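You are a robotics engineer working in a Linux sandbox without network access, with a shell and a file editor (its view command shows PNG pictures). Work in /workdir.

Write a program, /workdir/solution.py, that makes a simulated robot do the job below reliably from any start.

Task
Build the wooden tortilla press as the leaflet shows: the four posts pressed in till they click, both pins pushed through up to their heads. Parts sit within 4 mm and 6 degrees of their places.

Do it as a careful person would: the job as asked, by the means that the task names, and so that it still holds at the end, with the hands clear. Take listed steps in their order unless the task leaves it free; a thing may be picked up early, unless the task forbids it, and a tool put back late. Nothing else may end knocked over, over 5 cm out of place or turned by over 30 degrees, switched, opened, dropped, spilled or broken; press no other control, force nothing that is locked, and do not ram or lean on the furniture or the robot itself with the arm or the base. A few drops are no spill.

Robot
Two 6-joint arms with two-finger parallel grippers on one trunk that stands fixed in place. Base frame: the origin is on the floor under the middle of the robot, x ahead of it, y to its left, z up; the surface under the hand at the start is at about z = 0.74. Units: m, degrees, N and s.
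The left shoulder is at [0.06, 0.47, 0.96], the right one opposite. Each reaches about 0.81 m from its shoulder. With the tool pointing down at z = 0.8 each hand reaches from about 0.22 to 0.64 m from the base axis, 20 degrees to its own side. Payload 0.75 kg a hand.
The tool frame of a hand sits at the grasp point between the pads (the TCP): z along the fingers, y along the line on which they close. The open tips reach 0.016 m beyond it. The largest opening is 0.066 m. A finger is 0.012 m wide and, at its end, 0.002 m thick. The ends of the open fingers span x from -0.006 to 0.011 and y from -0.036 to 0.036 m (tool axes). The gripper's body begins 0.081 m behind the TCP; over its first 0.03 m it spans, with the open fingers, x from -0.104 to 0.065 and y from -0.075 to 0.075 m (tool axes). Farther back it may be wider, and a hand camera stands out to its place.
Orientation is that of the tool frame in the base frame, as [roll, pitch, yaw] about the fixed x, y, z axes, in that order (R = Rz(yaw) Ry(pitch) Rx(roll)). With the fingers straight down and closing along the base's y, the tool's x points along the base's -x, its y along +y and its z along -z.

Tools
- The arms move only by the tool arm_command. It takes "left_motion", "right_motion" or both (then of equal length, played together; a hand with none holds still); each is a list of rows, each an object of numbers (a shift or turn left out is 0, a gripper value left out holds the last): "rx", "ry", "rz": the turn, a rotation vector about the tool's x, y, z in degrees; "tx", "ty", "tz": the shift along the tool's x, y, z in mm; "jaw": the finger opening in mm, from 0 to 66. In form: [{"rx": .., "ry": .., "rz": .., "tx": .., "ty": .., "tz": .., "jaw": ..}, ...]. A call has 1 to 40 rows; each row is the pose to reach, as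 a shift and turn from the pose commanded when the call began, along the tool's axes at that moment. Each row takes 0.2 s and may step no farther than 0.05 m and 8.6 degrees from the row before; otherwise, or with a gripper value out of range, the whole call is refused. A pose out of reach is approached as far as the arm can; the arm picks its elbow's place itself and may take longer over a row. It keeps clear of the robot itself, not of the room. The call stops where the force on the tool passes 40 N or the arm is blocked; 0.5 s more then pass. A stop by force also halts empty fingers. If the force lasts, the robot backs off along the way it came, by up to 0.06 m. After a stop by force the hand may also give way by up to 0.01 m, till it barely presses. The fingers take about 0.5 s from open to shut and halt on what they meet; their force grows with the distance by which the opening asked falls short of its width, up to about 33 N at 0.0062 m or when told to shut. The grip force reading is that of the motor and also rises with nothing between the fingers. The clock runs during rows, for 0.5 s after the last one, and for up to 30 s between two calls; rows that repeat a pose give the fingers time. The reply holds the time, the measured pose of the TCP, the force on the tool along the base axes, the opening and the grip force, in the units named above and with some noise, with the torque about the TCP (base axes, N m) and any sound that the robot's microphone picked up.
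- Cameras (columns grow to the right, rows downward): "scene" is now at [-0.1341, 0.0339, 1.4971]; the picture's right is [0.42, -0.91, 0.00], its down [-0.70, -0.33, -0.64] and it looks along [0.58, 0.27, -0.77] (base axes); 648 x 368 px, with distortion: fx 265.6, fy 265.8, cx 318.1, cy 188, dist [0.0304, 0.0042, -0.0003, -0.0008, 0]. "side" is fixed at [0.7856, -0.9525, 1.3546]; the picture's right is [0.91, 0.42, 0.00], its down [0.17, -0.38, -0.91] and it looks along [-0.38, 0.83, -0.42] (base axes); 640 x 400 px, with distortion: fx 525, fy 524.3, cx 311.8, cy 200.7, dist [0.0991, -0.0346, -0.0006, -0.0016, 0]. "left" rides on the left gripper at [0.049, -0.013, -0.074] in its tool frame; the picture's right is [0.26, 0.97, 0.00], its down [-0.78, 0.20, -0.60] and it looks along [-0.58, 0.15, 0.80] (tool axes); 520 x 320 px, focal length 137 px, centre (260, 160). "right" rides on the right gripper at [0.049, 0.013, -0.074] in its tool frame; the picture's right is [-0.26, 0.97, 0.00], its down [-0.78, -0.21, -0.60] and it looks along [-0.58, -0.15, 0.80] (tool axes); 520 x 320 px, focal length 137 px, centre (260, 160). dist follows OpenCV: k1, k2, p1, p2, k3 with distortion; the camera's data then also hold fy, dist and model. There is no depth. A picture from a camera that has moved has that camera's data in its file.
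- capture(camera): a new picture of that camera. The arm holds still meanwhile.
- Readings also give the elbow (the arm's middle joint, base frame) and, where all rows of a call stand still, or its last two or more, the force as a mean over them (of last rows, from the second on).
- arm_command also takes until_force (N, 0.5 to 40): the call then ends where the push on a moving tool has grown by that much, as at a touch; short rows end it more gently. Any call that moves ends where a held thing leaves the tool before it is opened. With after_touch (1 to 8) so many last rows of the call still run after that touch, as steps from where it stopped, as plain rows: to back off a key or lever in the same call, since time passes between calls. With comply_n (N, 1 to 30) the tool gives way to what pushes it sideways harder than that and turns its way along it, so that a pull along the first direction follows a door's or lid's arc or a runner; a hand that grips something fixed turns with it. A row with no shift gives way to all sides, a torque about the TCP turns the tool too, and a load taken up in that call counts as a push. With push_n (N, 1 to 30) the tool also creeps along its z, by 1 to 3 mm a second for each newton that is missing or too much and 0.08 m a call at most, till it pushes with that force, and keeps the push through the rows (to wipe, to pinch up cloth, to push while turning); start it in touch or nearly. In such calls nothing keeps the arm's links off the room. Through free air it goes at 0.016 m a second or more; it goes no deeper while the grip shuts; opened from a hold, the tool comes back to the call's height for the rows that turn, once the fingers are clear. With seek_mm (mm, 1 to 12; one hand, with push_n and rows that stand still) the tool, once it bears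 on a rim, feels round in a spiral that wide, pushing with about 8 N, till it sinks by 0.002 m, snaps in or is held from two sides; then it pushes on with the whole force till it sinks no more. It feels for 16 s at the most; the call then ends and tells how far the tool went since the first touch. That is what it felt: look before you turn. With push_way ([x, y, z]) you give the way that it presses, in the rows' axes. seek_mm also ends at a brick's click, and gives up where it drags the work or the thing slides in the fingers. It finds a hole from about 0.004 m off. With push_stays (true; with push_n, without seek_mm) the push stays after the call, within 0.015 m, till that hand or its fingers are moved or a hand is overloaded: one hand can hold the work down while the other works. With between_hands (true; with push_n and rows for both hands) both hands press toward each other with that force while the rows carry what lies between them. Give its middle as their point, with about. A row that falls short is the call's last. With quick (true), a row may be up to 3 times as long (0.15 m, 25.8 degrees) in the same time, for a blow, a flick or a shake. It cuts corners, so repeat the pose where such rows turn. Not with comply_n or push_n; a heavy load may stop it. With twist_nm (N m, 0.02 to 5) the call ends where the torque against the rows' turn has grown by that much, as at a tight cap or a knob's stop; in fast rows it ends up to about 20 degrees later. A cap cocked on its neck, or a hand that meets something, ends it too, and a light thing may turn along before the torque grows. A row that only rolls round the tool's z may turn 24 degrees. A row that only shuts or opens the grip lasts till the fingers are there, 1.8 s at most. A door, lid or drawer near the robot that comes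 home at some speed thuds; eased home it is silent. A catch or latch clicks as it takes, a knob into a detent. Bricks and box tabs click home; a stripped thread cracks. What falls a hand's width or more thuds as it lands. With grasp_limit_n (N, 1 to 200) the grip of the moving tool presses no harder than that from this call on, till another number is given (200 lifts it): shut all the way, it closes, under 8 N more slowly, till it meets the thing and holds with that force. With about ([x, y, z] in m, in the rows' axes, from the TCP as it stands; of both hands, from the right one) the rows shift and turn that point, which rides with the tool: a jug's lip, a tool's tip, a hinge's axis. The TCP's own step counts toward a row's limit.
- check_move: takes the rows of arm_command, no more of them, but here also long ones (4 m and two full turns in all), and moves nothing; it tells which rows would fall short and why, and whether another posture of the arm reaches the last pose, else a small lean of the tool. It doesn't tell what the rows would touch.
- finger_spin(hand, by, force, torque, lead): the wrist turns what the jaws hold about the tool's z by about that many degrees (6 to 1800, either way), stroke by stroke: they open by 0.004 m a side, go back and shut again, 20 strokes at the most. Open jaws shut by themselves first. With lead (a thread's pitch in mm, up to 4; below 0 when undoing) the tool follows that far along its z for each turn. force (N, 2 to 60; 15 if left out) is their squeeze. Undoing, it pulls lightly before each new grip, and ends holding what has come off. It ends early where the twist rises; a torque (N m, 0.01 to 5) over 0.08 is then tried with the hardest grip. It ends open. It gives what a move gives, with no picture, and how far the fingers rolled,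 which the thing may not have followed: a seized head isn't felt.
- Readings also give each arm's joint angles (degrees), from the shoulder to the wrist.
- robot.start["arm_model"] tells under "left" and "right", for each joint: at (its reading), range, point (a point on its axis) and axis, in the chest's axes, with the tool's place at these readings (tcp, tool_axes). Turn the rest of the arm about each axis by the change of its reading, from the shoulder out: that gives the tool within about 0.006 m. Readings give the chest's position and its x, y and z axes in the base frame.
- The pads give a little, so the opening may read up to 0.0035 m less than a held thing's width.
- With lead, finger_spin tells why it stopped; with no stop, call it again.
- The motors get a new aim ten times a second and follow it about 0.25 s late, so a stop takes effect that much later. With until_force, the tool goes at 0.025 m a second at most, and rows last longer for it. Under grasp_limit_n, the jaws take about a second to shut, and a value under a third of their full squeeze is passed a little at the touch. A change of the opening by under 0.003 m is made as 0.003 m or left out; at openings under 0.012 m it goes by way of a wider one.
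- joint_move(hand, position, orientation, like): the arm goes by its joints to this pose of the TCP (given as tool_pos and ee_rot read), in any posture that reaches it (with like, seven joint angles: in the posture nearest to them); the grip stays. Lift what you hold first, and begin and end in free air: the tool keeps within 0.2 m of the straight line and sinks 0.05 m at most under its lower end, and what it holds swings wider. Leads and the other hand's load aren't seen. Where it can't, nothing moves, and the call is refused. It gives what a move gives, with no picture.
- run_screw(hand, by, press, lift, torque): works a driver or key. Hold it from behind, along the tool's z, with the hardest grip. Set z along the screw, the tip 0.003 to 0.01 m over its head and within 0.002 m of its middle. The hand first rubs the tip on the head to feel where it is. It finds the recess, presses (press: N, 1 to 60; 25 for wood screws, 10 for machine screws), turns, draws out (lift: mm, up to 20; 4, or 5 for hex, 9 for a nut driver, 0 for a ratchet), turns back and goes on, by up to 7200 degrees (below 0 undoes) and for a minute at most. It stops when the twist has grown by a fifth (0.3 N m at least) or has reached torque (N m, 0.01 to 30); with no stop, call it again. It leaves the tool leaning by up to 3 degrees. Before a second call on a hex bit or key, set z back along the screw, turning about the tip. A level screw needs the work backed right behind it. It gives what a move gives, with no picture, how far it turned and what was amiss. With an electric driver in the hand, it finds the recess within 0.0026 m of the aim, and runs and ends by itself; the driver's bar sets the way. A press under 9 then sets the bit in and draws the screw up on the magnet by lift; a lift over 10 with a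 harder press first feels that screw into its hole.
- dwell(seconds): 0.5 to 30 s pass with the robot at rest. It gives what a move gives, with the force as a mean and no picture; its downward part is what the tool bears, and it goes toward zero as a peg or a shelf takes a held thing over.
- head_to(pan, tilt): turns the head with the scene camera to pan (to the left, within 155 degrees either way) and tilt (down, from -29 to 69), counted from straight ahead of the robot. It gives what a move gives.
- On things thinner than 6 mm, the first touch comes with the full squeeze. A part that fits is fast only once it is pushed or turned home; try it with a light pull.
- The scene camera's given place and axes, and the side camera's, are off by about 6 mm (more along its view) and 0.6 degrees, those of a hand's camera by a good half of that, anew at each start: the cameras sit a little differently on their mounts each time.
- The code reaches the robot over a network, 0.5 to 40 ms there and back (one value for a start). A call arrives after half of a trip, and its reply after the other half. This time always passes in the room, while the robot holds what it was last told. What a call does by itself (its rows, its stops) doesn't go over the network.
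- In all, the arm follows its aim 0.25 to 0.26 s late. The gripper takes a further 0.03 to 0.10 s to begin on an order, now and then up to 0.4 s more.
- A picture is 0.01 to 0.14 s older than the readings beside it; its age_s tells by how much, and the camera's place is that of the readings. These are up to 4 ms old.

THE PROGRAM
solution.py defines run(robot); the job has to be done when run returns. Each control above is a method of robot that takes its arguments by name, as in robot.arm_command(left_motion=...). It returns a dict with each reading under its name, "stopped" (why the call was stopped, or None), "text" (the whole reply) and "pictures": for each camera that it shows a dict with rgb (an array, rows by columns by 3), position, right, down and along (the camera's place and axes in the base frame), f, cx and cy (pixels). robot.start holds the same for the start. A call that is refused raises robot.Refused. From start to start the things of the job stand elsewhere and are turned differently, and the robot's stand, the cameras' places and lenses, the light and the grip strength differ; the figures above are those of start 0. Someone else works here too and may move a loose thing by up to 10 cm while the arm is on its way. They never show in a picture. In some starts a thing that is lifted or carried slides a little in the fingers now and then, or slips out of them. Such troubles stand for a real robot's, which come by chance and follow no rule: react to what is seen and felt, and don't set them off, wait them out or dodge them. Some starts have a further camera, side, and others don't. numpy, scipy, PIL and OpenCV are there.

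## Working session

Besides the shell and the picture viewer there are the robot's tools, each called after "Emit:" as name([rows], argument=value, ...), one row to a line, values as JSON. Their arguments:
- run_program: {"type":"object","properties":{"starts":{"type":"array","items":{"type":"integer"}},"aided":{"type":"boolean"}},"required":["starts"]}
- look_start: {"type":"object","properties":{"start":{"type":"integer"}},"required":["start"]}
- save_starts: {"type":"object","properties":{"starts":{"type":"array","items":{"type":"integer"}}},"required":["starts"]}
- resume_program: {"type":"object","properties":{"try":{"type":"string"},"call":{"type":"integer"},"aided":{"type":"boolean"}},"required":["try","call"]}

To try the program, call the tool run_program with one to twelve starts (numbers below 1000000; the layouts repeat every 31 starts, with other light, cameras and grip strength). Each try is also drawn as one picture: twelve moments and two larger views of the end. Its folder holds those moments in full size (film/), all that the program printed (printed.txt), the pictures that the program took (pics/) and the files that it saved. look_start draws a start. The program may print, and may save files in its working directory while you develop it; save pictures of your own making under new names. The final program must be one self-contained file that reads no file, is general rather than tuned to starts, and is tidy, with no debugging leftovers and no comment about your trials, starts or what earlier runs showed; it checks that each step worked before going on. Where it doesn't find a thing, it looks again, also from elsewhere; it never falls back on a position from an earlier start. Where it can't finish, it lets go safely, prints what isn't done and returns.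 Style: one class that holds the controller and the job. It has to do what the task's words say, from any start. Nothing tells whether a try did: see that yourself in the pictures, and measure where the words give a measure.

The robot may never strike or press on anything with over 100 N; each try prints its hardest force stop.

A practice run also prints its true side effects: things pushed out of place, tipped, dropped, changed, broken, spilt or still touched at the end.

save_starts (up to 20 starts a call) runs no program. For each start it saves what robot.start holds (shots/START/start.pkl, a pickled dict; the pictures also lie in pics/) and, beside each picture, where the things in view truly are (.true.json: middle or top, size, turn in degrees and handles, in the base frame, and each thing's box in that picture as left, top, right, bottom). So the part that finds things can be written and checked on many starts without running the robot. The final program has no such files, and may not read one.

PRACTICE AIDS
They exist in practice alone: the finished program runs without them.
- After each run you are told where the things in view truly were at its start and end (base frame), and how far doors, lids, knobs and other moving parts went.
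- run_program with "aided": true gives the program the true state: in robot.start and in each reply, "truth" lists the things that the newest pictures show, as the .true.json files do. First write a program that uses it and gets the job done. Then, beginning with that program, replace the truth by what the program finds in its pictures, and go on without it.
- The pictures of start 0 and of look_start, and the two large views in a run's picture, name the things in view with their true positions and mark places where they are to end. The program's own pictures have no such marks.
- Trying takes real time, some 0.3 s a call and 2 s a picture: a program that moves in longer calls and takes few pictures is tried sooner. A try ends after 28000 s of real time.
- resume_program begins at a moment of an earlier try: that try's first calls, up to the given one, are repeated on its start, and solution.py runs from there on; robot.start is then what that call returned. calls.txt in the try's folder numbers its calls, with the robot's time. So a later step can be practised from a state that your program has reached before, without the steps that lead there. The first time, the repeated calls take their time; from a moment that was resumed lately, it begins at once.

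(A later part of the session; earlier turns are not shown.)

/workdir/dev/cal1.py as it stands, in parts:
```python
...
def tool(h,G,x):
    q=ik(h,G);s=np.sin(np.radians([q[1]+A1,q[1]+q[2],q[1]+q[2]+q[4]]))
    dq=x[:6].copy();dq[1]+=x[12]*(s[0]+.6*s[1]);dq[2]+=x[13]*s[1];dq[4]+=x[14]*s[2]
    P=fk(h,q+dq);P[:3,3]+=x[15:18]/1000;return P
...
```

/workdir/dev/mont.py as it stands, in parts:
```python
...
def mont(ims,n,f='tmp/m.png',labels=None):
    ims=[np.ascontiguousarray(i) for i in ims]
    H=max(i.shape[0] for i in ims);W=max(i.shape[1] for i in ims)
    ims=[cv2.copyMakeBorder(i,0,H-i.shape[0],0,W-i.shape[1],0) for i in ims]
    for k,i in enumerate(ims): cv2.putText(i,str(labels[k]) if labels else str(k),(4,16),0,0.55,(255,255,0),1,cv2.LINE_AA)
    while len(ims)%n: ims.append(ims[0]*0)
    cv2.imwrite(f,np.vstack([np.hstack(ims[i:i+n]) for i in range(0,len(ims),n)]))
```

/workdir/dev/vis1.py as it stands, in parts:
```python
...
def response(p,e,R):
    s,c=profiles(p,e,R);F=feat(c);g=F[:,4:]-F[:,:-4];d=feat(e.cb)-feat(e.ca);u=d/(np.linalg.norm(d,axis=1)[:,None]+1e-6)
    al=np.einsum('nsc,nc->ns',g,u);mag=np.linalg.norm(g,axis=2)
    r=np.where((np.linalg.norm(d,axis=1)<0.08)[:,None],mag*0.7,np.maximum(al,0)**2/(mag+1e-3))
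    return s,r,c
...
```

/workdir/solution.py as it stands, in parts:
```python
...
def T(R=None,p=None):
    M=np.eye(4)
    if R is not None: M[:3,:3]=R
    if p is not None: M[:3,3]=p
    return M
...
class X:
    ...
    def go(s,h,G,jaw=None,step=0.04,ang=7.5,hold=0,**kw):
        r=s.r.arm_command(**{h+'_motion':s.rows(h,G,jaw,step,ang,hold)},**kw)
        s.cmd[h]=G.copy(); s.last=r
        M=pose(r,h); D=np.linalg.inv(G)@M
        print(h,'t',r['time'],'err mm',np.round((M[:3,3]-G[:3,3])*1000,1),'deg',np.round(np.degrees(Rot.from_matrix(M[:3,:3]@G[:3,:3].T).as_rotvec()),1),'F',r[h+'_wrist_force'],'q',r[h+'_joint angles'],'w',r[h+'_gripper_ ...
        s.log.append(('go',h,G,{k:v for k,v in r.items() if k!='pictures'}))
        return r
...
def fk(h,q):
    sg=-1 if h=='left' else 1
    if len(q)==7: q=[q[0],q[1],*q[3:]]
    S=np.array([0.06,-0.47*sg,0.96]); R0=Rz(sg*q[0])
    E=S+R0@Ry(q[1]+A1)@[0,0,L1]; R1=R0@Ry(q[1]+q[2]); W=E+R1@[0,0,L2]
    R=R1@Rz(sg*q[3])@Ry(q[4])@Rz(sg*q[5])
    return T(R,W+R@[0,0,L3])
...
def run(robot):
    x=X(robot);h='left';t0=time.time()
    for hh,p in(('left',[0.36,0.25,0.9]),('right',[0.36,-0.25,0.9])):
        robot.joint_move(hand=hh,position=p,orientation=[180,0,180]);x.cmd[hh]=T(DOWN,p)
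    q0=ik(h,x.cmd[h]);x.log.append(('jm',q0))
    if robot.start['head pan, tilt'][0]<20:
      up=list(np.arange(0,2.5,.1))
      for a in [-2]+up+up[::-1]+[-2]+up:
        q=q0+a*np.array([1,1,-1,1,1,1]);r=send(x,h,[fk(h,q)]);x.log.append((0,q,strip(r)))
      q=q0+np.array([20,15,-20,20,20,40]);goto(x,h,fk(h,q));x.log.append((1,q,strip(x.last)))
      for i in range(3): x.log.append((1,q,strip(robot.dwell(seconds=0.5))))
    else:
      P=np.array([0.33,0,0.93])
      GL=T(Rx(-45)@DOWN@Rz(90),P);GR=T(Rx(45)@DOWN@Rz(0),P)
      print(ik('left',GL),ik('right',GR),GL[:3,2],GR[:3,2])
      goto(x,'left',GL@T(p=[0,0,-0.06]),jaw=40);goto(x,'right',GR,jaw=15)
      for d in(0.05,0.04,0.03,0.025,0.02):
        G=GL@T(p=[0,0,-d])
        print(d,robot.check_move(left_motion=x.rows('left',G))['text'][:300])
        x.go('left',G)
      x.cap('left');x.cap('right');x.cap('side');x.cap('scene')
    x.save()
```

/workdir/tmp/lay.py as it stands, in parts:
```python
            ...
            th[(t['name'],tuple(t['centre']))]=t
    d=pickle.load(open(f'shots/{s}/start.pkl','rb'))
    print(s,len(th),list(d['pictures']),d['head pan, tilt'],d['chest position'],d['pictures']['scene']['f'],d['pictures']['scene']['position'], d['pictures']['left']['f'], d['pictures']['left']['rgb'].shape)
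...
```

View /workdir/tmp/m.png

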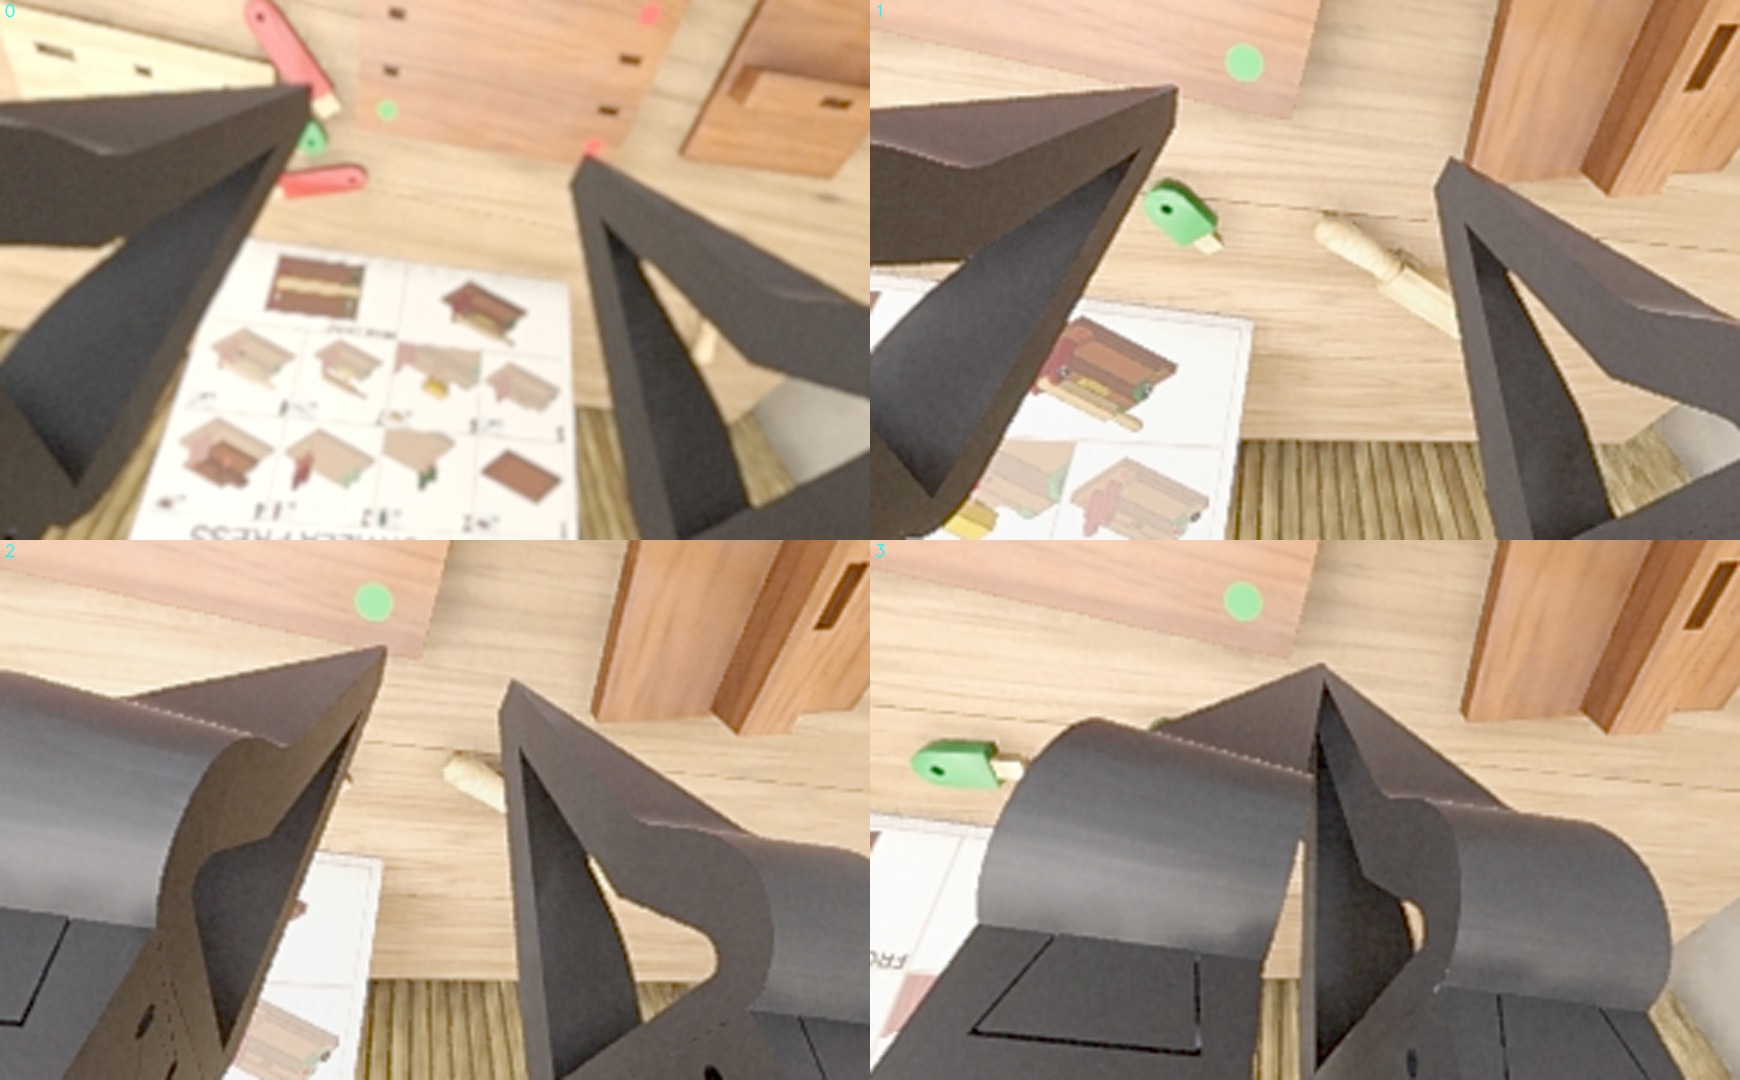

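```bash
cd /workdir
mkdir -p src && cat > src/a_geom.py <<'E'
"""Builds the wooden tortilla press with two arms.

One Kalman filter holds the poses of all things and the errors of the arms and cameras. It is fed by fitting the
edges of solid models to the pictures. Grasps, handovers and paths are searched for on that estimate.
Lengths are in metres and angles in degrees, except in the shapes, which are drawn in millimetres.
"""
from types import SimpleNamespace as Record

import cv2
import numpy as np
from scipy.spatial import ConvexHull
from scipy.spatial.transform import Rotation

MM = 0.001
TABLE = 0.74
X, Y, Z = np.eye(3)
norm = np.linalg.norm


# ---------------------------------------------------------------- poses

def shift(*offset):
    """The pose(s) that only shift, given as x, y, z or as an array of vectors."""
    offset = np.asarray(offset if len(offset) == 3 else offset[0], float)
    pose = np.tile(np.eye(4), offset.shape[:-1] + (1, 1))
    pose[..., :3, 3] = offset
    return pose


def turn(axis, degrees):
    """The pose(s) that only turn about a unit axis."""
    angle = np.radians(degrees)[..., None, None]
    cross = np.zeros((4, 4))
    cross[:3, :3] = np.cross(np.eye(3), axis)
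    return np.eye(4) + np.sin(angle) * cross + (1 - np.cos(angle)) * (cross @ cross)


def frame(y_axis, z_axis, origin=(0, 0, 0)):
    pose = shift(origin)
    pose[:3, :3] = np.c_[np.cross(y_axis, z_axis), y_axis, z_axis]
    return pose


def inverse(pose):
    result = pose.copy()
    result[..., :3, :3] = np.swapaxes(pose[..., :3, :3], -1, -2)
    result[..., :3, 3:] = -result[..., :3, :3] @ pose[..., :3, 3:]
    return result


def apply(pose, points):
    return points @ np.swapaxes(pose[..., :3, :3], -1, -2) + pose[..., None, :3, 3]


def from_twist(twist):
    """A pose from a shift and a rotation vector in radians."""
    pose = shift(twist[:3])
    pose[:3, :3] = cv2.Rodrigues(np.array(twist[3:], float))[0]
    return pose


def to_twist(pose):
    return np.r_[pose[:3, 3], Rotation.from_matrix(pose[:3, :3]).as_rotvec()]


def adjoint(pose):
    rotation = pose[:3, :3]
    return np.block([[rotation, np.cross(np.eye(3), pose[:3, 3]) @ rotation], [np.zeros((3, 3)), rotation]])


def spread(millimetres, degrees):
    """The covariance of a twist with these standard deviations."""
    return np.diag(np.r_[np.ones(3) * millimetres * MM, np.ones(3) * np.radians(degrees)] ** 2)


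def unit(vector):
    return vector / (norm(vector, axis=-1, keepdims=True) + 1e-12)


def angle_between(a, b):
    return np.degrees(np.arccos(np.clip((a * b).sum(-1), -1, 1)))


# ---------------------------------------------------------------- the arms

SHOULDERS = {"left": np.array([0.06, 0.47, 0.96]), "right": np.array([0.06, -0.47, 0.96])}
UPPER_ARM, ELBOW_SET, FOREARM, HAND = 0.30585, 11.227, 0.3, 0.1998
JOINT_AXES = (Z, Y, Y, Z, Y, Z)
LINKS = (shift(0, 0, 0), shift(0, 0, 0), shift(UPPER_ARM * turn(Y, ELBOW_SET)[:3, 2]), shift(0, 0, 0),
         shift(0, 0, FOREARM), shift(0, 0, 0))
JOINT_RANGE = np.array([[-175, -104, 2, -175, -105, -175], [175, 70, 178, 175, 126, 175.0]])


def chain(side, joints):
    """The frames of the six joints and of the tool."""
    frames, pose = [], shift(SHOULDERS[side])
    for i, (link, axis) in enumerate(zip(LINKS, JOINT_AXES)):
        pose = pose @ link @ turn(axis, joints[..., i])
        frames.append(pose)
    return frames + [pose @ shift(0, 0, HAND)]


def postures(side, tool):
    """The joint angles that reach the tool pose(s), for both ways to bend the wrist; NaN out of reach."""
    wrist = tool[..., :3, 3] - HAND * tool[..., :3, 2] - SHOULDERS[side]
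    waist = np.degrees(np.arctan2(wrist[..., 1], wrist[..., 0]))
    cosine = ((wrist ** 2).sum(-1) - UPPER_ARM ** 2 - FOREARM ** 2) / (2 * UPPER_ARM * FOREARM)
    bend = np.arccos(np.where(np.abs(cosine) < 1, cosine, np.nan))
    lean = (np.arctan2(norm(wrist[..., :2], axis=-1), wrist[..., 2])
            - np.arctan2(FOREARM * np.sin(bend), UPPER_ARM + FOREARM * cosine))
    shoulder, elbow = np.degrees(lean) - ELBOW_SET, np.degrees(bend) + ELBOW_SET
    rest = turn(Y, -shoulder - elbow) @ turn(Z, -waist) @ tool
    pitch = np.degrees(np.arccos(np.clip(rest[..., 2, 2], -1, 1)))
    return np.stack([np.stack([waist, shoulder, elbow,
                               np.degrees(np.arctan2(way * rest[..., 1, 2], way * rest[..., 0, 2])), way * pitch,
                               np.degrees(np.arctan2(way * rest[..., 2, 1], -way * rest[..., 2, 0]))], -1)
                     for way in (1, -1)], -2)


def strain(joints):
    """How awkward a posture is: grows near the joints' stops and near straight joints, infinite beyond."""
    room = np.minimum(joints - JOINT_RANGE[0], JOINT_RANGE[1] - joints)
    room = np.concatenate([(room - [3, 1.5, 3, 5, 4, 5]) / [10, 5, 10, 20, 12, 15],
                           (joints[..., 2:3] - ELBOW_SET - 13) / 22, (np.abs(joints[..., 4:5]) - 10) / 20], -1)
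    cost = (2 * np.clip(1 - room, 0, 1) ** 2).sum(-1) + (joints[..., 3] / 110) ** 2 + 0.3 * (joints[..., 4] < 0)
    return np.where((room > 0).all(-1), cost, np.inf)


# ---------------------------------------------------------------- shapes

COLOURS = dict(table=(205, 165, 115), brown=(180, 108, 70), green=(70, 170, 70), red=(235, 65, 65),
               yellow=(250, 215, 60), pine=(245, 215, 155), beech=(225, 188, 122), hole=(45, 25, 18),
               pine_hole=(110, 75, 40), black=(45, 42, 45), steel=(215, 215, 215), robot=(35, 33, 35),
               green_dot=(90, 200, 90), red_dot=(240, 90, 90), paper=(235, 235, 235))


def box(x0, x1, y0, y1, z0, z1):
    return [(x, y, z) for x in (x0, x1) for y in (y0, y1) for z in (z0, z1)]


def arc(u, v, radius, start=0, end=360, pieces=16):
    angles = np.radians(np.linspace(start, end, pieces + 1))
    return list(zip(u + radius * np.cos(angles), v + radius * np.sin(angles)))


def along_y(profile, *ys):
    return [(x, y, z) for x, z in profile for y in ys]


def make_solid(corners, colour):
    """A convex solid with its planes and with samples of its edges: place, way, both normals, length."""
    corners = np.unique(np.round(np.array(corners, float) * MM, 7), axis=0)
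    hull = ConvexHull(corners)
    planes = hull.equations[np.unique(np.round(hull.equations, 4), axis=0, return_index=True)[1]]
    samples = []
    for i, face in enumerate(hull.simplices):
        for k, j in enumerate(hull.neighbors[i]):
            normals = hull.equations[[i, j], :3]
            a, b = corners[np.delete(face, k)]
            length = norm(b - a)
            if j > i and normals[0] @ normals[1] < 0.9995 and length > 1.2 * MM:
                count = int(np.clip(round(length / (1.5 * MM)), 1, 100))
                samples += [np.r_[a + (b - a) * (n + 0.5) / count, (b - a) / length, normals.ravel(), length / count]
                            for n in range(count)]
    return Record(corners=corners, planes=planes, colour=COLOURS[colour], edges=np.array(samples))


def make_model(*parts):
    """What a camera sees of a thing: a set of coloured convex solids."""
    solids = [make_solid(*part) for part in parts]
    most = max(len(solid.planes) for solid in solids)
    corners = np.vstack([solid.corners for solid in solids])
    middle = (corners.min(0) + corners.max(0)) / 2
    return Record(planes=np.array([solid.planes[np.arange(most) % len(solid.planes)] for solid in solids]),
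                  colours=np.array([solid.colour for solid in solids], float),
                  edges=np.vstack([solid.edges for solid in solids]),
                  owner=np.concatenate([[i] * len(solid.edges) for i, solid in enumerate(solids)]),
                  corners=corners, middle=middle, radius=norm(corners - middle, axis=1).max())


def make_blocks(*bounds):
    """What a thing takes up: boxes, each as its pose and half sizes."""
    return [(shift(np.reshape(b, (3, 2)).mean(1) * MM), np.diff(np.reshape(b, (3, 2))).ravel() * MM / 2)
            for b in bounds]


def skin(blocks, step):
    """Points on the faces of boxes."""
    points = []
    for pose, half in blocks:
        grid = np.stack(np.meshgrid(*[np.linspace(-1, 1, int(np.ceil(2 * h / step)) + 1) for h in half]), -1)
        grid = grid.reshape(-1, 3)
        points.append(apply(pose, grid[np.abs(grid).max(1) == 1] * half))
    return np.vstack(points)


def placed(pose, blocks):
    return [(pose @ own, half) for own, half in blocks]


def distances(points, blocks, limit=0.03):
    """Each point's distance from the nearest box, negative inside, and at most the limit."""
    flat = points.reshape(-1, 3).astype(np.float32)
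    result = np.full(len(flat), limit, np.float32)
    if len(flat):
        columns = np.ascontiguousarray(flat.T)
        low, high = columns.min(1), columns.max(1)
        for pose, half in blocks:
            middle, extent = pose[:3, 3], np.abs(pose[:3, :3]) @ half + limit
            if (middle + extent > low).all() and (middle - extent < high).all():
                near = np.flatnonzero(np.logical_and.reduce(
                    [np.abs(columns[i] - np.float32(middle[i])) < extent[i] for i in range(3)]))
                beyond = np.abs(pose[:3, :3].T @ (columns[:, near] - middle[:, None])) - half[:, None]
                gap = norm(np.maximum(beyond, 0), axis=0) + np.minimum(beyond.max(0), 0)
                result[near] = np.minimum(result[near], gap)
    return result.reshape(points.shape[:-1])

E
cat > src/c_vision.py <<'E'

# ---------------------------------------------------------------- pictures

def stated_pose(picture):
    pose = shift(picture["position"])
    pose[:3, :3] = Rotation.from_matrix(np.c_[picture["right"], picture["down"], picture["along"]]).as_matrix()
    return pose


def project(picture, points):
    """Pixels of points that are given in the camera's frame."""
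    x, y = points[..., 0] / points[..., 2], points[..., 1] / points[..., 2]
    if "dist" in picture:
        k1, k2, p1, p2, k3 = picture["dist"]
        r = np.minimum(x * x + y * y, 3)
        grow = 1 + r * (k1 + r * (k2 + r * k3))
        x, y = x * grow + 2 * p1 * x * y + p2 * (r + 2 * x * x), y * grow + p1 * (r + 2 * y * y) + 2 * p2 * x * y
    return np.stack([picture["f"] * x + picture["cx"], picture.get("fy", picture["f"]) * y + picture["cy"]], -1) - 0.5


def in_frame(picture, pixels, border=3):
    return ((pixels > border) & (pixels < np.array(picture["rgb"].shape[1::-1]) - 1 - border)).all(-1)


def cast(scene, eye, rays):
    """What each ray meets first among the scene's (model, pose) pairs and the table."""
    count = len(rays)
    hit = Record(depth=np.where(rays[:, 2] < -1e-3, (TABLE - eye[2]) / np.minimum(rays[:, 2], -1e-3), 9.0) + 0.006,
                 thing=np.full(count, -1), solid=np.zeros(count, int), normal=np.tile(Z, (count, 1)),
                 colour=np.tile(np.array(COLOURS["table"], float), (count, 1)))
    for k, (model, pose) in enumerate(scene):
        origin, ways = (eye - pose[:3, 3]) @ pose[:3, :3], rays @ pose[:3, :3]
        middle = model.middle - origin
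        near = np.flatnonzero(middle @ middle - np.maximum(ways @ middle, 0) ** 2 < model.radius ** 2)
        if not len(near):
            continue
        slope = (ways[near] @ model.planes[..., :3].reshape(-1, 3).T).reshape(len(near), *model.planes.shape[:2])
        slope[np.abs(slope) < 1e-9] = 1e-9
        reach = -(model.planes[..., :3] @ origin + model.planes[..., 3]) / slope
        entries = np.where(slope < 0, reach, -9)
        face, entry = entries.argmax(2), entries.max(2)
        entry[(entry > np.where(slope > 0, reach, 9).min(2)) | (entry < 0)] = 99
        rows = np.flatnonzero(entry.min(1) < hit.depth[near])
        solid, near = entry[rows].argmin(1), near[rows]
        hit.depth[near], hit.thing[near], hit.solid[near] = entry[rows, solid], k, solid
        hit.normal[near] = model.planes[solid, face[rows, solid], :3] @ pose[:3, :3].T
        hit.colour[near] = model.colours[solid]
    return hit


def features(colours):
    """Brightness and two hues, scaled so that a change of light moves them little."""
    level = colours.sum(-1) / 3 + 25
    return np.stack([0.35 * np.log(level), (colours[..., 0] - colours[..., 1]) / level,
                     (colours[..., 1] - colours[..., 2]) / level], -1)


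def outline(picture, camera, scene, k, gap=2.0):
    """Samples of the edges of the scene's k-th thing that should show, about gap pixels apart."""
    model, pose = scene[k]
    edges, relative = model.edges, inverse(camera) @ pose
    sight = edges[:, :3] - inverse(relative)[:3, 3]
    front = [(sight * edges[:, i:i + 3]).sum(1) < 0 for i in (6, 9)]
    sharp = (edges[:, 6:9] * edges[:, 9:12]).sum(1) < 0.6
    points = apply(relative, edges[:, :3])
    index = np.flatnonzero(((front[0] != front[1]) | (front[0] & sharp)) & (points[:, 2] > 0.01))
    points = points[index]
    pixels = project(picture, points)
    steps = project(picture, points + edges[index, 3:6] @ relative[:3, :3].T * edges[index, 12:]) - pixels
    run = np.cumsum(np.minimum(norm(steps, axis=1), gap)) // gap
    keep = in_frame(picture, pixels) & (np.diff(run, prepend=0) > 0)
    index, points, pixels, steps = index[keep], points[keep], pixels[keep], unit(steps[keep])
    normals = np.c_[-steps[:, 1], steps[:, 0]]
    distance, aside = norm(points, axis=1), np.c_[normals, np.zeros(len(index))] * 0.8 / picture["f"]
    rays = unit(np.vstack([points / points[:, 2:] + way * aside for way in (-1, 1)])) @ camera[:3, :3].T
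    hit = Record(**{name: value.reshape(2, len(index), *value.shape[1:])
                    for name, value in vars(cast(scene, camera[:3, 3], rays)).items()})
    slack = 0.002 + 3 * distance / picture["f"]
    own = (hit.thing == k) & (hit.solid == model.owner[index]) & (np.abs(hit.depth - distance) < 2 * slack)
    differs = (hit.colour[0] != hit.colour[1]).any(1) | ((hit.normal[0] * hit.normal[1]).sum(1) < 0.7)
    good = own.any(0) & differs & (own | (hit.depth > distance - 0.6 * slack)).all(0)
    lit = hit.colour * (0.55 + 0.45 * np.clip(hit.normal[..., 2:], 0, 1))
    pull = picture["f"] / points[:, 2:] * np.c_[normals, -(normals * points[:, :2]).sum(1) / points[:, 2]]
    pull = pull @ relative[:3, :3]
    return Record(pixels=pixels[good], normals=normals[good], sides=lit[:, good], index=index[good],
                  jacobian=np.c_[pull, np.cross(edges[index, :3], pull)][good])


def responses(picture, edges, reach):
    """How much each place on each edge's normal, in half pixels, looks like that edge; and the colours there."""
    offsets = np.arange(-reach - 1, reach + 1.01, 0.5)
    image = picture.setdefault("float", picture["rgb"].astype(np.float32))
    colours = 0
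    for aside in (-1, 0, 1):
        centres = edges.pixels + aside * edges.normals[:, ::-1] * [1, -1]
        grid = (centres[:, None] + edges.normals[:, None] * offsets[:, None]).astype(np.float32)
        colours = colours + cv2.remap(image, grid, None, cv2.INTER_LINEAR, borderMode=cv2.BORDER_REPLICATE) / 3
    seen = features(colours)
    step, expected = seen[:, 4:] - seen[:, :-4], features(edges.sides[1]) - features(edges.sides[0])
    size, along = norm(step, axis=2), np.einsum("nsc,nc->ns", step, unit(expected))
    faint = norm(expected, axis=1, keepdims=True) < 0.08
    return offsets[2:-2], np.where(faint, 0.7 * size, np.maximum(along, 0) ** 2 / (size + 1e-3)), colours


def match(picture, edges, reach):
    """The offset in pixels and the strength of the best edge near each sample."""
    offsets, response, colours = responses(picture, edges, reach)
    rows = np.arange(len(response))
    peak = (response >= np.roll(response, 1, 1)) & (response > np.roll(response, -1, 1))
    peak[:, [0, -1]] = False
    best = (np.sqrt(response) * peak * np.exp(-0.5 * (offsets / reach) ** 2)).argmax(1)
    slope = np.einsum("nsc,nc->ns", colours[:, 3:-1] - colours[:, 1:-3], colours[rows, best + 4] - colours[rows, best])
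    window = np.clip(best[:, None] + np.arange(-3, 4), 0, len(offsets) - 1)
    weight = np.maximum(slope[rows[:, None], window], 0)
    weight = np.maximum(weight - 0.3 * weight.max(1, keepdims=True), 0) + 1e-9
    return (weight * offsets[window]).sum(1) / weight.sum(1), response[rows, best] * peak[rows, best]


def root(covariance):
    values, vectors = np.linalg.eigh(covariance)
    return vectors * np.sqrt(np.maximum(values, 1e-14))


def search(picture, edges, covariance):
    """The twist within the covariance that lays the samples best on edges, by a random search that narrows."""
    factor = root(covariance)
    thin = slice(None, None, len(edges.pixels) // 200 + 1)
    edges = Record(pixels=edges.pixels[thin], normals=edges.normals[thin], sides=edges.sides[:, thin],
                   jacobian=edges.jacobian[thin])
    moves = (edges.jacobian @ factor).astype(np.float32)
    scatter = np.percentile(norm(moves, axis=1), 80)
    if scatter < 0.7:
        return np.zeros(6)
    reach = int(np.clip(3.5 * scatter, 4, 40))
    response = np.minimum(responses(picture, edges, reach)[1], 0.15).astype(np.float32)
    response[:, [0, -1]] = 0
    random = np.random.default_rng(0)
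    trials = random.normal(size=(int(np.clip(400 * scatter, 400, 4000)), 6))
    first = np.arange(len(moves)) * response.shape[1]
    for blur, scale in ((0.6, 0.5), (0.45, 0.3), (0.3, 0.15), (0.15, 0.08), (0, 0)):
        soft = cv2.GaussianBlur(response, (0, 1), max(1.0, blur * min(scatter, 12))).ravel()
        places = np.clip(2 * (trials.astype(np.float32) @ moves.T + reach) + 0.5, 0, 4 * reach).astype(int)
        score = soft[first + places].sum(1) - 0.03 * (trials ** 2).sum(1)
        best = trials[np.argsort(-score)[:20]]
        trials = np.vstack([best, np.repeat(best, 40, 0)
                            + scale * random.normal(size=(800, 6)) * random.random((800, 1))])
    return factor @ best[0]


def fit(picture, camera, scene, k, covariance, fewest=10):
    """Fits the scene's k-th thing to the picture. Gives the twist of the thing, its information matrix and how
    many of its edges were met; None where too little of it shows."""
    model, pose = scene[k]
    factor = root(covariance)

    def sample(twist):
        return outline(picture, camera @ from_twist(np.zeros(6)),
                       scene[:k] + [(model, pose @ from_twist(twist))] + scene[k + 1:], k)

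    edges = sample(np.zeros(6))
    if len(edges.pixels) < fewest:
        return None
    twist = search(picture, edges, covariance)
    for reach in (3, 2, 1.5) if twist.any() else (2,):
        edges = sample(twist) if twist.any() else edges
        if len(edges.pixels) < fewest:
            return None
        offsets, strength = match(picture, edges, reach)
        trust, start = np.clip(strength / 0.15, 0, 1) ** 2 * (strength > 0.025), twist
        for _ in range(6):
            misses = offsets - edges.jacobian @ (twist - start)
            weight = trust / (1 + (misses / (0.3 * reach)) ** 2) ** 2 / 0.6 ** 2
            information = edges.jacobian.T @ (edges.jacobian * weight[:, None])
            evidence = edges.jacobian.T @ (weight * offsets) + information @ start
            twist = factor @ np.linalg.solve(factor.T @ information @ factor + np.eye(6), factor.T @ evidence)
    met = np.clip(strength / 0.06, 0, 1) * (np.abs(offsets - edges.jacobian @ (twist - start)) < 0.8)
    return Record(twist=twist, information=information, evidence=evidence, count=len(met), share=met.mean(),
                  pose=pose @ from_twist(twist), edges=edges)

E
sed -i 's/camera @ from_twist(np.zeros(6)),/camera,/' src/c_vision.py
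cat > tmp/a.py <<'E'
import pickle
exec(open('src/a_geom.py').read()+open('src/c_vision.py').read())
from scipy.optimize import least_squares
np.set_printoptions(suppress=True,precision=2,linewidth=200)
from dev.xlib import fk,ik
q=np.array([20,10,70,30,50,-40.]);G=chain('right',q)[-1];print(np.abs(G-fk('right',q)).max(),postures('right',G))
def MOUNT(h):
    s=1 if h=='left' else -1
    M=shift(.0487,-.0128*s,-.0742);M[:3,:3]=Rotation.from_matrix([[.2561*s,-.7752,-.5774],[.9666,.2049*s,.1538*s],[-.0009*s,-.5975,.8018]]).as_matrix();return M
V=[]
for s in range(31):
    st=pickle.load(open(f'shots/{s}/start.pkl','rb'))
    for h in('left','right'): V.append(((s,h),st['pictures'][h],st[h+'_gripper_width']))
for s in(3,1,11):
    L=pickle.load(open(f'runs/008_start{s}/log.pkl','rb'));w={}
    for e in L:
        if e[0]=='go': w={h:e[3][h+'_gripper_width'] for h in('left','right')}
        if e[0]=='cap' and e[1] in w and e[1]=='left': V.append(((s,e[1]),e[3]['pictures'][e[1]],w[e[1]]))
print(len(V),[v[2] for v in V[62:]])
def lines(g,w):
    a0,a1,t,b0,b1,c,z=g
    o=[]
    for sg in(1,-1):
        y=w*500
        o+=[((a1,sg*(y+t),z),(b1,sg*(y+c),-15)),((a0,sg*y,z),(a1,sg*y,z)),((a0,sg*y,z),(b0,sg*y,-15))]
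    return np.array(o)*MM
def samp(g,w):
    L=lines(g,w);P=[];D=[]
    for i,(a,b) in enumerate(L):
        f=np.linspace(.25,.75,4) if i%3==1 else np.linspace(.08,.85,12)
        P+=list(a+(b-a)*f[:,None]);D+=[b-a]*len(f)
    return np.array(P),np.array(D)
keys=sorted({v[0] for v in V});g=np.array([-1,9,2,-13,16,14.5,16.]);x=np.zeros((len(keys),6))
def px(g,x,v):
    P,D=samp(g,v[2]);A=inverse(MOUNT(v[0][1])@from_twist(x[keys.index(v[0])]));u=project(v[1],apply(A,P));t=unit(project(v[1],apply(A,P+D*.01))-u)
    mid=project(v[1],apply(A,np.array([[4,sg*(v[2]*500+4),-5] for sg in(1,-1) for i in range(28)])*MM))
    n=np.c_[-t[:,1],t[:,0]];n*=np.sign(((u-mid)*n).sum(1))[:,None]
    return u,n
for R in(8,5,3,2):
    obs=[]
    for v in V:
        u,n=px(g,x,v);e=Record(pixels=u,normals=n,sides=np.array([[COLOURS['robot']]*len(u),[(200,180,160)]*len(u)],float))
        d,s=match(v[1],e,R);obs.append((u+n*d[:,None],n,s>.12))
    for it in range(3):
        N=7+6*len(keys);H=np.zeros((N,N));b=np.zeros(N);allr=[]
        for v,(u0,n,okk) in zip(V,obs):
            k=keys.index(v[0]);f=lambda g,x:((px(g,x,v)[0]-u0)*n).sum(1);r=f(g,x);J=[]
            for i in range(7): gg=g.copy();gg[i]+=.01;J.append((f(gg,x)-r)/.01)
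            for i in range(6): xx=x.copy();xx[k,i]+=1e-5;J.append((f(g,xx)-r)/1e-5)
            J=np.array(J).T;w=okk/(1+(r/(.25*R))**2)/.25;ix=np.r_[0:7,7+6*k:13+6*k];H[np.ix_(ix,ix)]+=J.T@(J*w[:,None]);b[ix]-=J.T@(w*r);allr+=list(r[okk])
        pw=np.r_[np.array([.1,.1,.1,.1,.1,.1,100]),np.tile([1/.002**2]*3+[1/.005**2]*3,len(keys))];cur=np.r_[g-[-1,9,2,-13,16,14.5,16.],x.ravel()]
        d=np.linalg.solve(H+np.diag(pw),b-pw*cur);g+=d[:7];x+=d[7:].reshape(-1,6)
    print(R,g,np.median(np.abs(allr)),len(allr))
print(x.mean(0)*[1e3,1e3,1e3,57,57,57],x.std(0)*[1e3,1e3,1e3,57,57,57])
for h in('left','right'): print(h,x[[k[1]==h for k in keys]].mean(0)*[1e3,1e3,1e3,57,57,57])
print(x[keys.index((3,'left'))]*1e3)
E
time ./py tmp/a.py
```

```text
3.3306690738754696e-16 [[  20.   10.   70.   30.   50.  -40.]
 [  20.   10.   70. -150.  -50.  140.]]
71 [0.0659, 0.03, 0.0, 0.066, 0.0299, 0.0, 0.0659, 0.03, 0.0]
8 [-1.12  8.83  0.16 -5.7  15.72 11.78 15.92] 0.17912714582696765 3448
5 [-1.13  8.91  0.02 -6.44 15.89 11.4  15.84] 0.14738122124744205 3877
3 [-1.1   8.91  0.05 -6.53 15.87 11.51 15.84] 0.14403762955305638 3855
2 [-1.04  8.91  0.09 -6.63 15.81 11.74 15.83] 0.13956847327876665 3836
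[ 0.13 -0.43  1.    0.1  -0.03  0.01] [2.15 1.85 4.08 0.11 0.22 0.35]
left [ 0.91 -0.66  1.07  0.12 -0.21 -0.29]
right [-0.66 -0.2   0.93  0.09  0.16  0.32]
[  2.89   0.35   1.03   0.83  -7.67 -13.03]
real	0m5.694s
user	0m5.112s
sys	0m0.357s
```

```bash
cd /workdir && cat > src/b_shapes.py <<'E'

PAD = np.array([(x, 0, z) for z in range(-7, 16, 2) for x in range(-5, 14, 2)
                if -1 - 0.18 * (16 - z) <= x <= 9 + 0.22 * (16 - z)]) * MM
TIP = np.array([4, 0, 16]) * MM


def make_grips(axis, width, face, points, angles=range(0, 360, 15)):
    """Tool poses that close along the axis at these points of a face, each with its width and its weakness."""
    low, high = (np.reshape(face, (3, 2)) * MM).T
    grips = []
    for point in np.array(points) * MM:
        for angle in angles:
            approach = turn(axis, angle)[:3, :3] @ (-Y if axis[2] else -Z)
            for depth in (4 * MM, 10 * MM):
                for way in (1, -1):
                    pose = frame(way * axis, approach, point + depth * approach) @ shift(-TIP)
                    pad = apply(pose, PAD)
                    area = ((pad >= low) & (pad <= high)).all(1).sum() * 4
                    if area >= 48:
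                        grips.append((pose, width * MM, 90 / area))
    return grips


def make_shape(parts, bounds, grips=(), symmetry=(Z, 1), lead=(0, 0, 0), centre=(0, 0, 0), mass=0.0):
    """A kind of thing. Its lead is the point that has to find its place; its centre is that of its mass."""
    blocks = make_blocks(*bounds)
    shape = Record(model=make_model(*parts), blocks=blocks, skin=skin(blocks, 14 * MM), mass=mass,
                   symmetries=turn(symmetry[0], np.arange(symmetry[1]) * 360 / symmetry[1]),
                   lead=np.array(lead) * MM, centre=np.array(centre) * MM)
    if grips:
        poses, widths, weakness = map(np.array, zip(*grips))
        leverage = norm(apply(poses, PAD).mean(1) - shape.centre, axis=1) * mass * 250
        shape.grips = (shape.symmetries[:, None] @ poses).reshape(-1, 4, 4)
        shape.widths, shape.weakness = (np.tile(a, symmetry[1]) for a in (widths, weakness + leverage))
    return shape


def make_post(hole, tenon, colour, holds):
    def profile(radius):
        return arc(0, hole, radius, 0, 180, 8) + [(-radius, 0), (radius, 0)]

    points = [(0, 0, z) for z in holds]
    return make_shape(
        [(along_y(profile(15), -6.3, 6.3) + along_y(profile(14), -7.3, 7.3), colour),
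         (box(-tenon, tenon, -4.2, 4.2, -16, 0.5), "pine"), (along_y(arc(0, hole, 4.3, pieces=12), -7.33, 7.33), "hole")],
        [(-15, 15, -7.3, 7.3, 0, hole + 8), (-10, 10, -7.3, 7.3, hole, hole + 15), (-tenon, tenon, -4.2, 4.2, -16, 0)],
        make_grips(X, 30, (-1, 1, -6.5, 6.5, 0, hole + 2), points)
        + make_grips(Y, 14.6, (-14, 14, -1, 1, 0, hole + 12), points + [(0, 0, hole + 2)]),
        (Z, 2), lead=(0, 0, -16), centre=(0, 0, hole / 2 + 3), mass=0.0004 * hole)


HINGE, POST_Y, POST_HALF = 101.7, 23.5, 7.3
LOW_HOLE, HIGH_HOLE, RIB_TOP = 31, 80, 46
SHAPES = {
    "base": make_shape(
        [(box(-130, 130, -85, 85, -22, 0), "brown")]
        + [(box(x - half, x + half, y - 4.6, y + 4.6, -1, 0.03), "hole")
           for x, half in ((-HINGE, 7.25), (HINGE, 10.6)) for y in (-POST_Y, POST_Y)]
        + [([(u, v, z) for u, v in arc(x, y, 9) for z in (-1, 0.03)], colour)
           for x, colour in ((-HINGE, "green_dot"), (HINGE, "red_dot")) for y in (-60, 60)],
        [(-130, 130, -85, 85, -22, 0)]),
    "plate": make_shape(
        [(box(-85, 85, -85, 85, 0, 15.5), "brown"),
         (along_y(arc(-HINGE, LOW_HOLE, 14.7, 90, 270, 8) + [(78, 15), (78, 45.7)], -15, 15), "brown"),
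         (box(-15.2, 15.2, -5.1, 5.1, 45, 45.73), "hole"),
         (along_y(arc(-HINGE, LOW_HOLE, 4.3, pieces=12), -15.03, 15.03), "hole")],
        [(-85, 85, -85, 85, 0, 16), (-117, 78, -15, 15, 16, RIB_TOP)],
        make_grips(Y, 30, (-100, 76, -1, 1, 16, RIB_TOP), [(x, 0, 31) for x in (-15, -6, 3)], range(-45, 46, 15)),
        lead=(-HINGE, 0, LOW_HOLE), centre=(-6, 0, 15), mass=0.4),
    "short post": make_post(LOW_HOLE, 7.1, "green", (7, 16, 24)),
    "tall post": make_post(HIGH_HOLE, 10.6, "red", (9, 25, 42, 58, 72)),
    "block": make_shape(
        [(box(-30, 30, -14, 14, 1, 21) + box(-29, 29, -15, 15, 1, 21) + box(-29, 29, -14, 14, 0, 22), "yellow"),
         (box(-14.5, 14.5, -4.5, 4.5, -12, 0.5), "pine")],
        [(-30, 30, -15, 15, 0, 22), (-14.5, 14.5, -4.5, 4.5, -12, 0)],
        make_grips(Y, 30, (-29, 29, -1, 1, 1, 21), [(x, 0, 12) for x in (-20, -10, 0, 10, 20)])
        + make_grips(Z, 22, (-29, 29, -14, 14, 10, 12), [(x, 0, 11) for x in (-25, 25)]),
        (Z, 2), lead=(0, 0, -12), centre=(0, 0, 10), mass=0.03),
    "lever": make_shape(
        [(along_y(arc(0, 0, 12, -90, 90, 8) + [(-161, 12), (-161, -12)], -15, 15), "beech"),
         ([(x, u, v) for x, r in ((-160, 8.6), (-215, 11.8), (-226, 11), (-232, 7), (-234, 3))
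           for u, v in arc(0, 0, r)], "beech"),
         (along_y(arc(0, 0, 4.3, pieces=12), -15.03, 15.03), "hole")],
        [(-161, 12, -15, 15, -12, 12), (-234, -161, -12, 12, -12, 12)],
        make_grips(Y, 30, (-160, 5, -1, 1, -11, 11), [(-x, 0, 0) for x in range(30, 151, 20)], range(-60, 61, 15))
        + make_grips(Z, 24, (-160, 5, -14, 14, -1, 1), [(-x, 0, 0) for x in (50, 100, 150)], range(-45, 46, 15)),
        (X, 2), centre=(-98, 0, 0), mass=0.1),
    "pin": make_shape(
        [(along_y(arc(0, 0, 9.25), -16, 0), "black"),
         (along_y(arc(0, 0, 3.9), -1, 69) + along_y(arc(0, 0, 1), 77, 78), "steel")],
        [(-8.5, 8.5, -16, 0, -8.5, 8.5), (-3.7, 3.7, 0, 78, -3.7, 3.7)],
        make_grips(X, 18.5, (-1, 1, -16, 0, -4, 4), [(0, -8, 0)], range(-60, 61, 15))
        + make_grips(X, 7.8, (-1, 1, 0, 69, -3, 3), [(0, y, 0) for y in (14, 27, 36, 45, 58)], range(-45, 46, 15)),
        (Y, 24), lead=(0, 78, 0), centre=(0, 27, 0), mass=0.035),
    "board": make_shape(
        [(box(-110, 110, -60, 60, -20, 0), "pine")]
        + [(box(x - half, x + half, y - 5.3, y + 5.3, -1, 0.03), "pine_hole")
           for x, y, half in ((-75, -30, 7.6), (0, -30, 7.6), (70, -30, 15.7), (-40, 35, 11.1), (40, 35, 11.1))],
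        [(-110, 110, -60, 60, -20, 0)]),
    "rest": make_shape(
        [(box(-70, 70, -35, 35, 0, 5), "beech")] + [(box(-60, 60, y - 4.8, y + 4.8, 4, 18), "beech") for y in (-20, 25)],
        [(-70, 70, -35, 35, 0, 5)] + [(-60, 60, y - 4.8, y + 4.8, 0, 25) for y in (-20, 25)]),
    "leaflet": make_shape(
        [([(x, y, z) for x in (-210, 210) for y, z in ((-96, 0), (-94, 0), (50, 265), (52, 264))], "paper")],
        [(-210, 210, -96 + 0.54 * z, 96, 0, z + 30) for z in range(0, 265, 30)]),
}

PLATFORM = (-250, 170, -650, 650, 783, 833)
PLATFORM_MODEL, PLATFORM_BLOCKS = make_model((box(*PLATFORM), "robot")), make_blocks(PLATFORM)

# A finger's sections as z, least x, greatest x and thickness; the gripper's body; both in the tool's frame.
FINGER = ((15.85, -1.05, 8.9, 0.15), (-15, -6.6, 15.8, 11.7))
FINGER_ROOM = ((16, -2, 10, 2), (0, -6, 12.5, 8), (-15, -12, 16, 14), (-30, -20, 21, 21), (-50, -28, 32, 24),
               (-78, -21, 25, 22))
BODY = ((-33, 25, -75, 75, -105, -77), (25, 62, -20, 20, -92, -72), (-104, -30, -24, 24, -130, -90),
        (-35, 35, -35, 35, -230, -105))


def finger_corners(sections, way):
    return [(x, way * y, z) for z, x0, x1, thick in sections for x in (x0, x1) for y in (0, thick)]


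def finger_skin():
    heights = np.r_[16:-8:-3, -8:-79:-7]
    sections = [np.interp(-heights, *(np.array(FINGER_ROOM)[:, [0, i]] * [-1, 1]).T) for i in (1, 2, 3)]
    return np.array([(x, y, z) for z, x0, x1, thick in zip(heights, *sections)
                     for x in np.linspace(x0, x1, 4) for y in (0, thick)]) * MM


FINGERTIP_MODELS = [make_model((finger_corners(FINGER, way), "robot")) for way in (1, -1)]
KNUCKLE_MODELS = [make_model((finger_corners(((-14, -7.5, 16, 12), (-34, -13, 26, 22), (-44, -17, 32, 24),
                                              (-54, -21, 32, 24), (-78, -21, 25, 24)), way), "robot"))
                  for way in (1, -1)]
BODY_MODEL = make_model(*[(box(*bounds), "robot") for bounds in BODY])
LIMB_BOUNDS = (-30, 30, -35, 35, -30, 330)
LIMB_MODEL, LIMB_BLOCKS = make_model((box(*LIMB_BOUNDS), "robot")), make_blocks(LIMB_BOUNDS)
BODY_BLOCKS = make_blocks(*BODY)
FINGER_BLOCKS = [make_blocks(*[(lower[1], lower[2], *sorted((0, way * lower[3])), lower[0], upper[0])
                               for upper, lower in zip(FINGER_ROOM, FINGER_ROOM[1:])]) for way in (1, -1)]
FINGER_SKIN, BODY_SKIN = finger_skin(), skin(BODY_BLOCKS, 30 * MM)


def gripper_skin(opening):
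    """Points on the gripper for the given opening(s)."""
    finger = FINGER_SKIN + np.multiply.outer(opening, Y / 2)[..., None, :]
    return np.concatenate([finger, finger * [1, -1, 1], np.broadcast_to(BODY_SKIN, finger.shape[:-2] + BODY_SKIN.shape)], -2)


def gripper_blocks(opening):
    return (BODY_BLOCKS + placed(shift(0, opening / 2, 0), FINGER_BLOCKS[0])
            + placed(shift(0, -opening / 2, 0), FINGER_BLOCKS[1]))

E
cat > tmp/a.py <<'E'
import pickle,time
t=time.time()
exec(''.join(open(f'src/{f}.py').read() for f in('a_geom','b_shapes','c_vision')))
print(time.time()-t,{k:(len(s.grips) if hasattr(s,'grips') else 0,len(s.skin),len(s.model.edges)) for k,s in SHAPES.items()},gripper_skin(.03).shape)
from dev.mont import mont
import json
ims=[]
for s in(0,5):
  st=pickle.load(open(f'shots/{s}/start.pkl','rb'))
  if 'side' not in st['pictures']: continue
  p=st['pictures']['side'];C=stated_pose(p)
  print([x for x in json.load(open(f'shots/{s}/pics/000_side.true.json'))['things'] if 'leaf' in x['name'] or 'lever' in x['name']])
  print([x['name'] for x in json.load(open(f'shots/{s}/pics/000_side.true.json'))['things']])
import glob
for s in range(31):
  for f in glob.glob(f'shots/{s}/pics/*.true.json'):
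    L=[x for x in json.load(open(f))['things'] if 'leaf' in x['name']]
    if L: print(s,f[-20:],L[0]);break
  if s>4:break
E
./py tmp/a.py
```

```text
0.7654373645782471 {'base': (0, 624, 1404), 'plate': (84, 632, 1936), 'short post': (1344, 88, 692), 'tall post': (2112, 128, 968), 'block': (1344, 80, 724), 'lever': (672, 202, 1956), 'pin': (4224, 54, 1120), 'board': (0, 390, 1196), 'rest': (0, 252, 1332), 'leaflet': (0, 12872, 804)} (472, 3)
[{'name': 'press lever', 'centre': [0.594, 0.591, 0.752], 'size': [0.246, 0.03, 0.024], 'yaw': -154.0, 'tilt': 0, 'foot_top_z': [0.74, 0.764], 'box': [424, 174, 487, 185]}]
['press base', 'top plate', 'pressure block', 'press lever', 'steel pin', 'steel pin', 'short post', 'short post', 'tall post', 'tall post', 'pin rest', 'slotted board']
[{'name': 'press lever', 'centre': [0.562, 0.519, 0.752], 'size': [0.246, 0.03, 0.024], 'yaw': -125.0, 'tilt': 0, 'foot_top_z': [0.74, 0.764], 'box': [391, 180, 439, 206]}]
['press base', 'top plate', 'pressure block', 'press lever', 'steel pin', 'steel pin', 'short post', 'short post', 'tall post', 'tall post', 'slotted board', 'pin rest']
2 s/000_side.true.json {'name': 'leaflet', 'centre': [0.685, 0.2, 0.873], 'size': [0.42, 0.193, 0.265], 'yaw': -97.0, 'tilt': 0, 'foot_top_z': [0.74, 1.005], 'box': [340, 84, 536, 258]}
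3 s/000_side.true.json {'name': 'leaflet', 'centre': [0.673, 0.029, 0.873], 'size': [0.42, 0.193, 0.265], 'yaw': -96.0, 'tilt': 0, 'foot_top_z': [0.74, 1.005], 'box': [320, 90, 532, 261]}
4 s/000_side.true.json {'name': 'leaflet', 'centre': [0.743, -0.025, 0.873], 'size': [0.42, 0.193, 0.265], 'yaw': -94.0, 'tilt': 0, 'foot_top_z': [0.74, 1.005], 'box': [349, 113, 488, 250]}
```

```bash
cd /workdir && cat > tmp/a.py <<'E'
import pickle,time,json,glob
exec(''.join(open(f'src/{f}.py').read() for f in('a_geom','b_shapes','c_vision')))
from dev.mont import mont
ims=[]
for s in(2,3):
  st=pickle.load(open(f'shots/{s}/start.pkl','rb'))
  t=[x for x in json.load(open(f'shots/{s}/pics/000_side.true.json'))['things'] if 'leaf' in x['name']][0]
  M=shift(*t['centre'][:2],TABLE)@turn(Z,t['yaw'])
  for c in('side','scene'):
    p=st['pictures'][c];C=stated_pose(p)
    e=outline(p,C,[(SHAPES['leaflet'].model,M)],0,3)
    im=cv2.resize(p['rgb'][...,::-1],None,fx=2,fy=2)
    for u in e.pixels: cv2.circle(im,tuple(np.round((u+.5)*2).astype(int)),1,(255,0,0),-1)
    m=((e.pixels.min(0)+e.pixels.max(0))).astype(int);ims.append(im[max(0,m[1]-220):m[1]+220,max(0,m[0]-260):m[0]+260])
mont(ims,4)
E
./py tmp/a.py
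```

```text
(no output)
```

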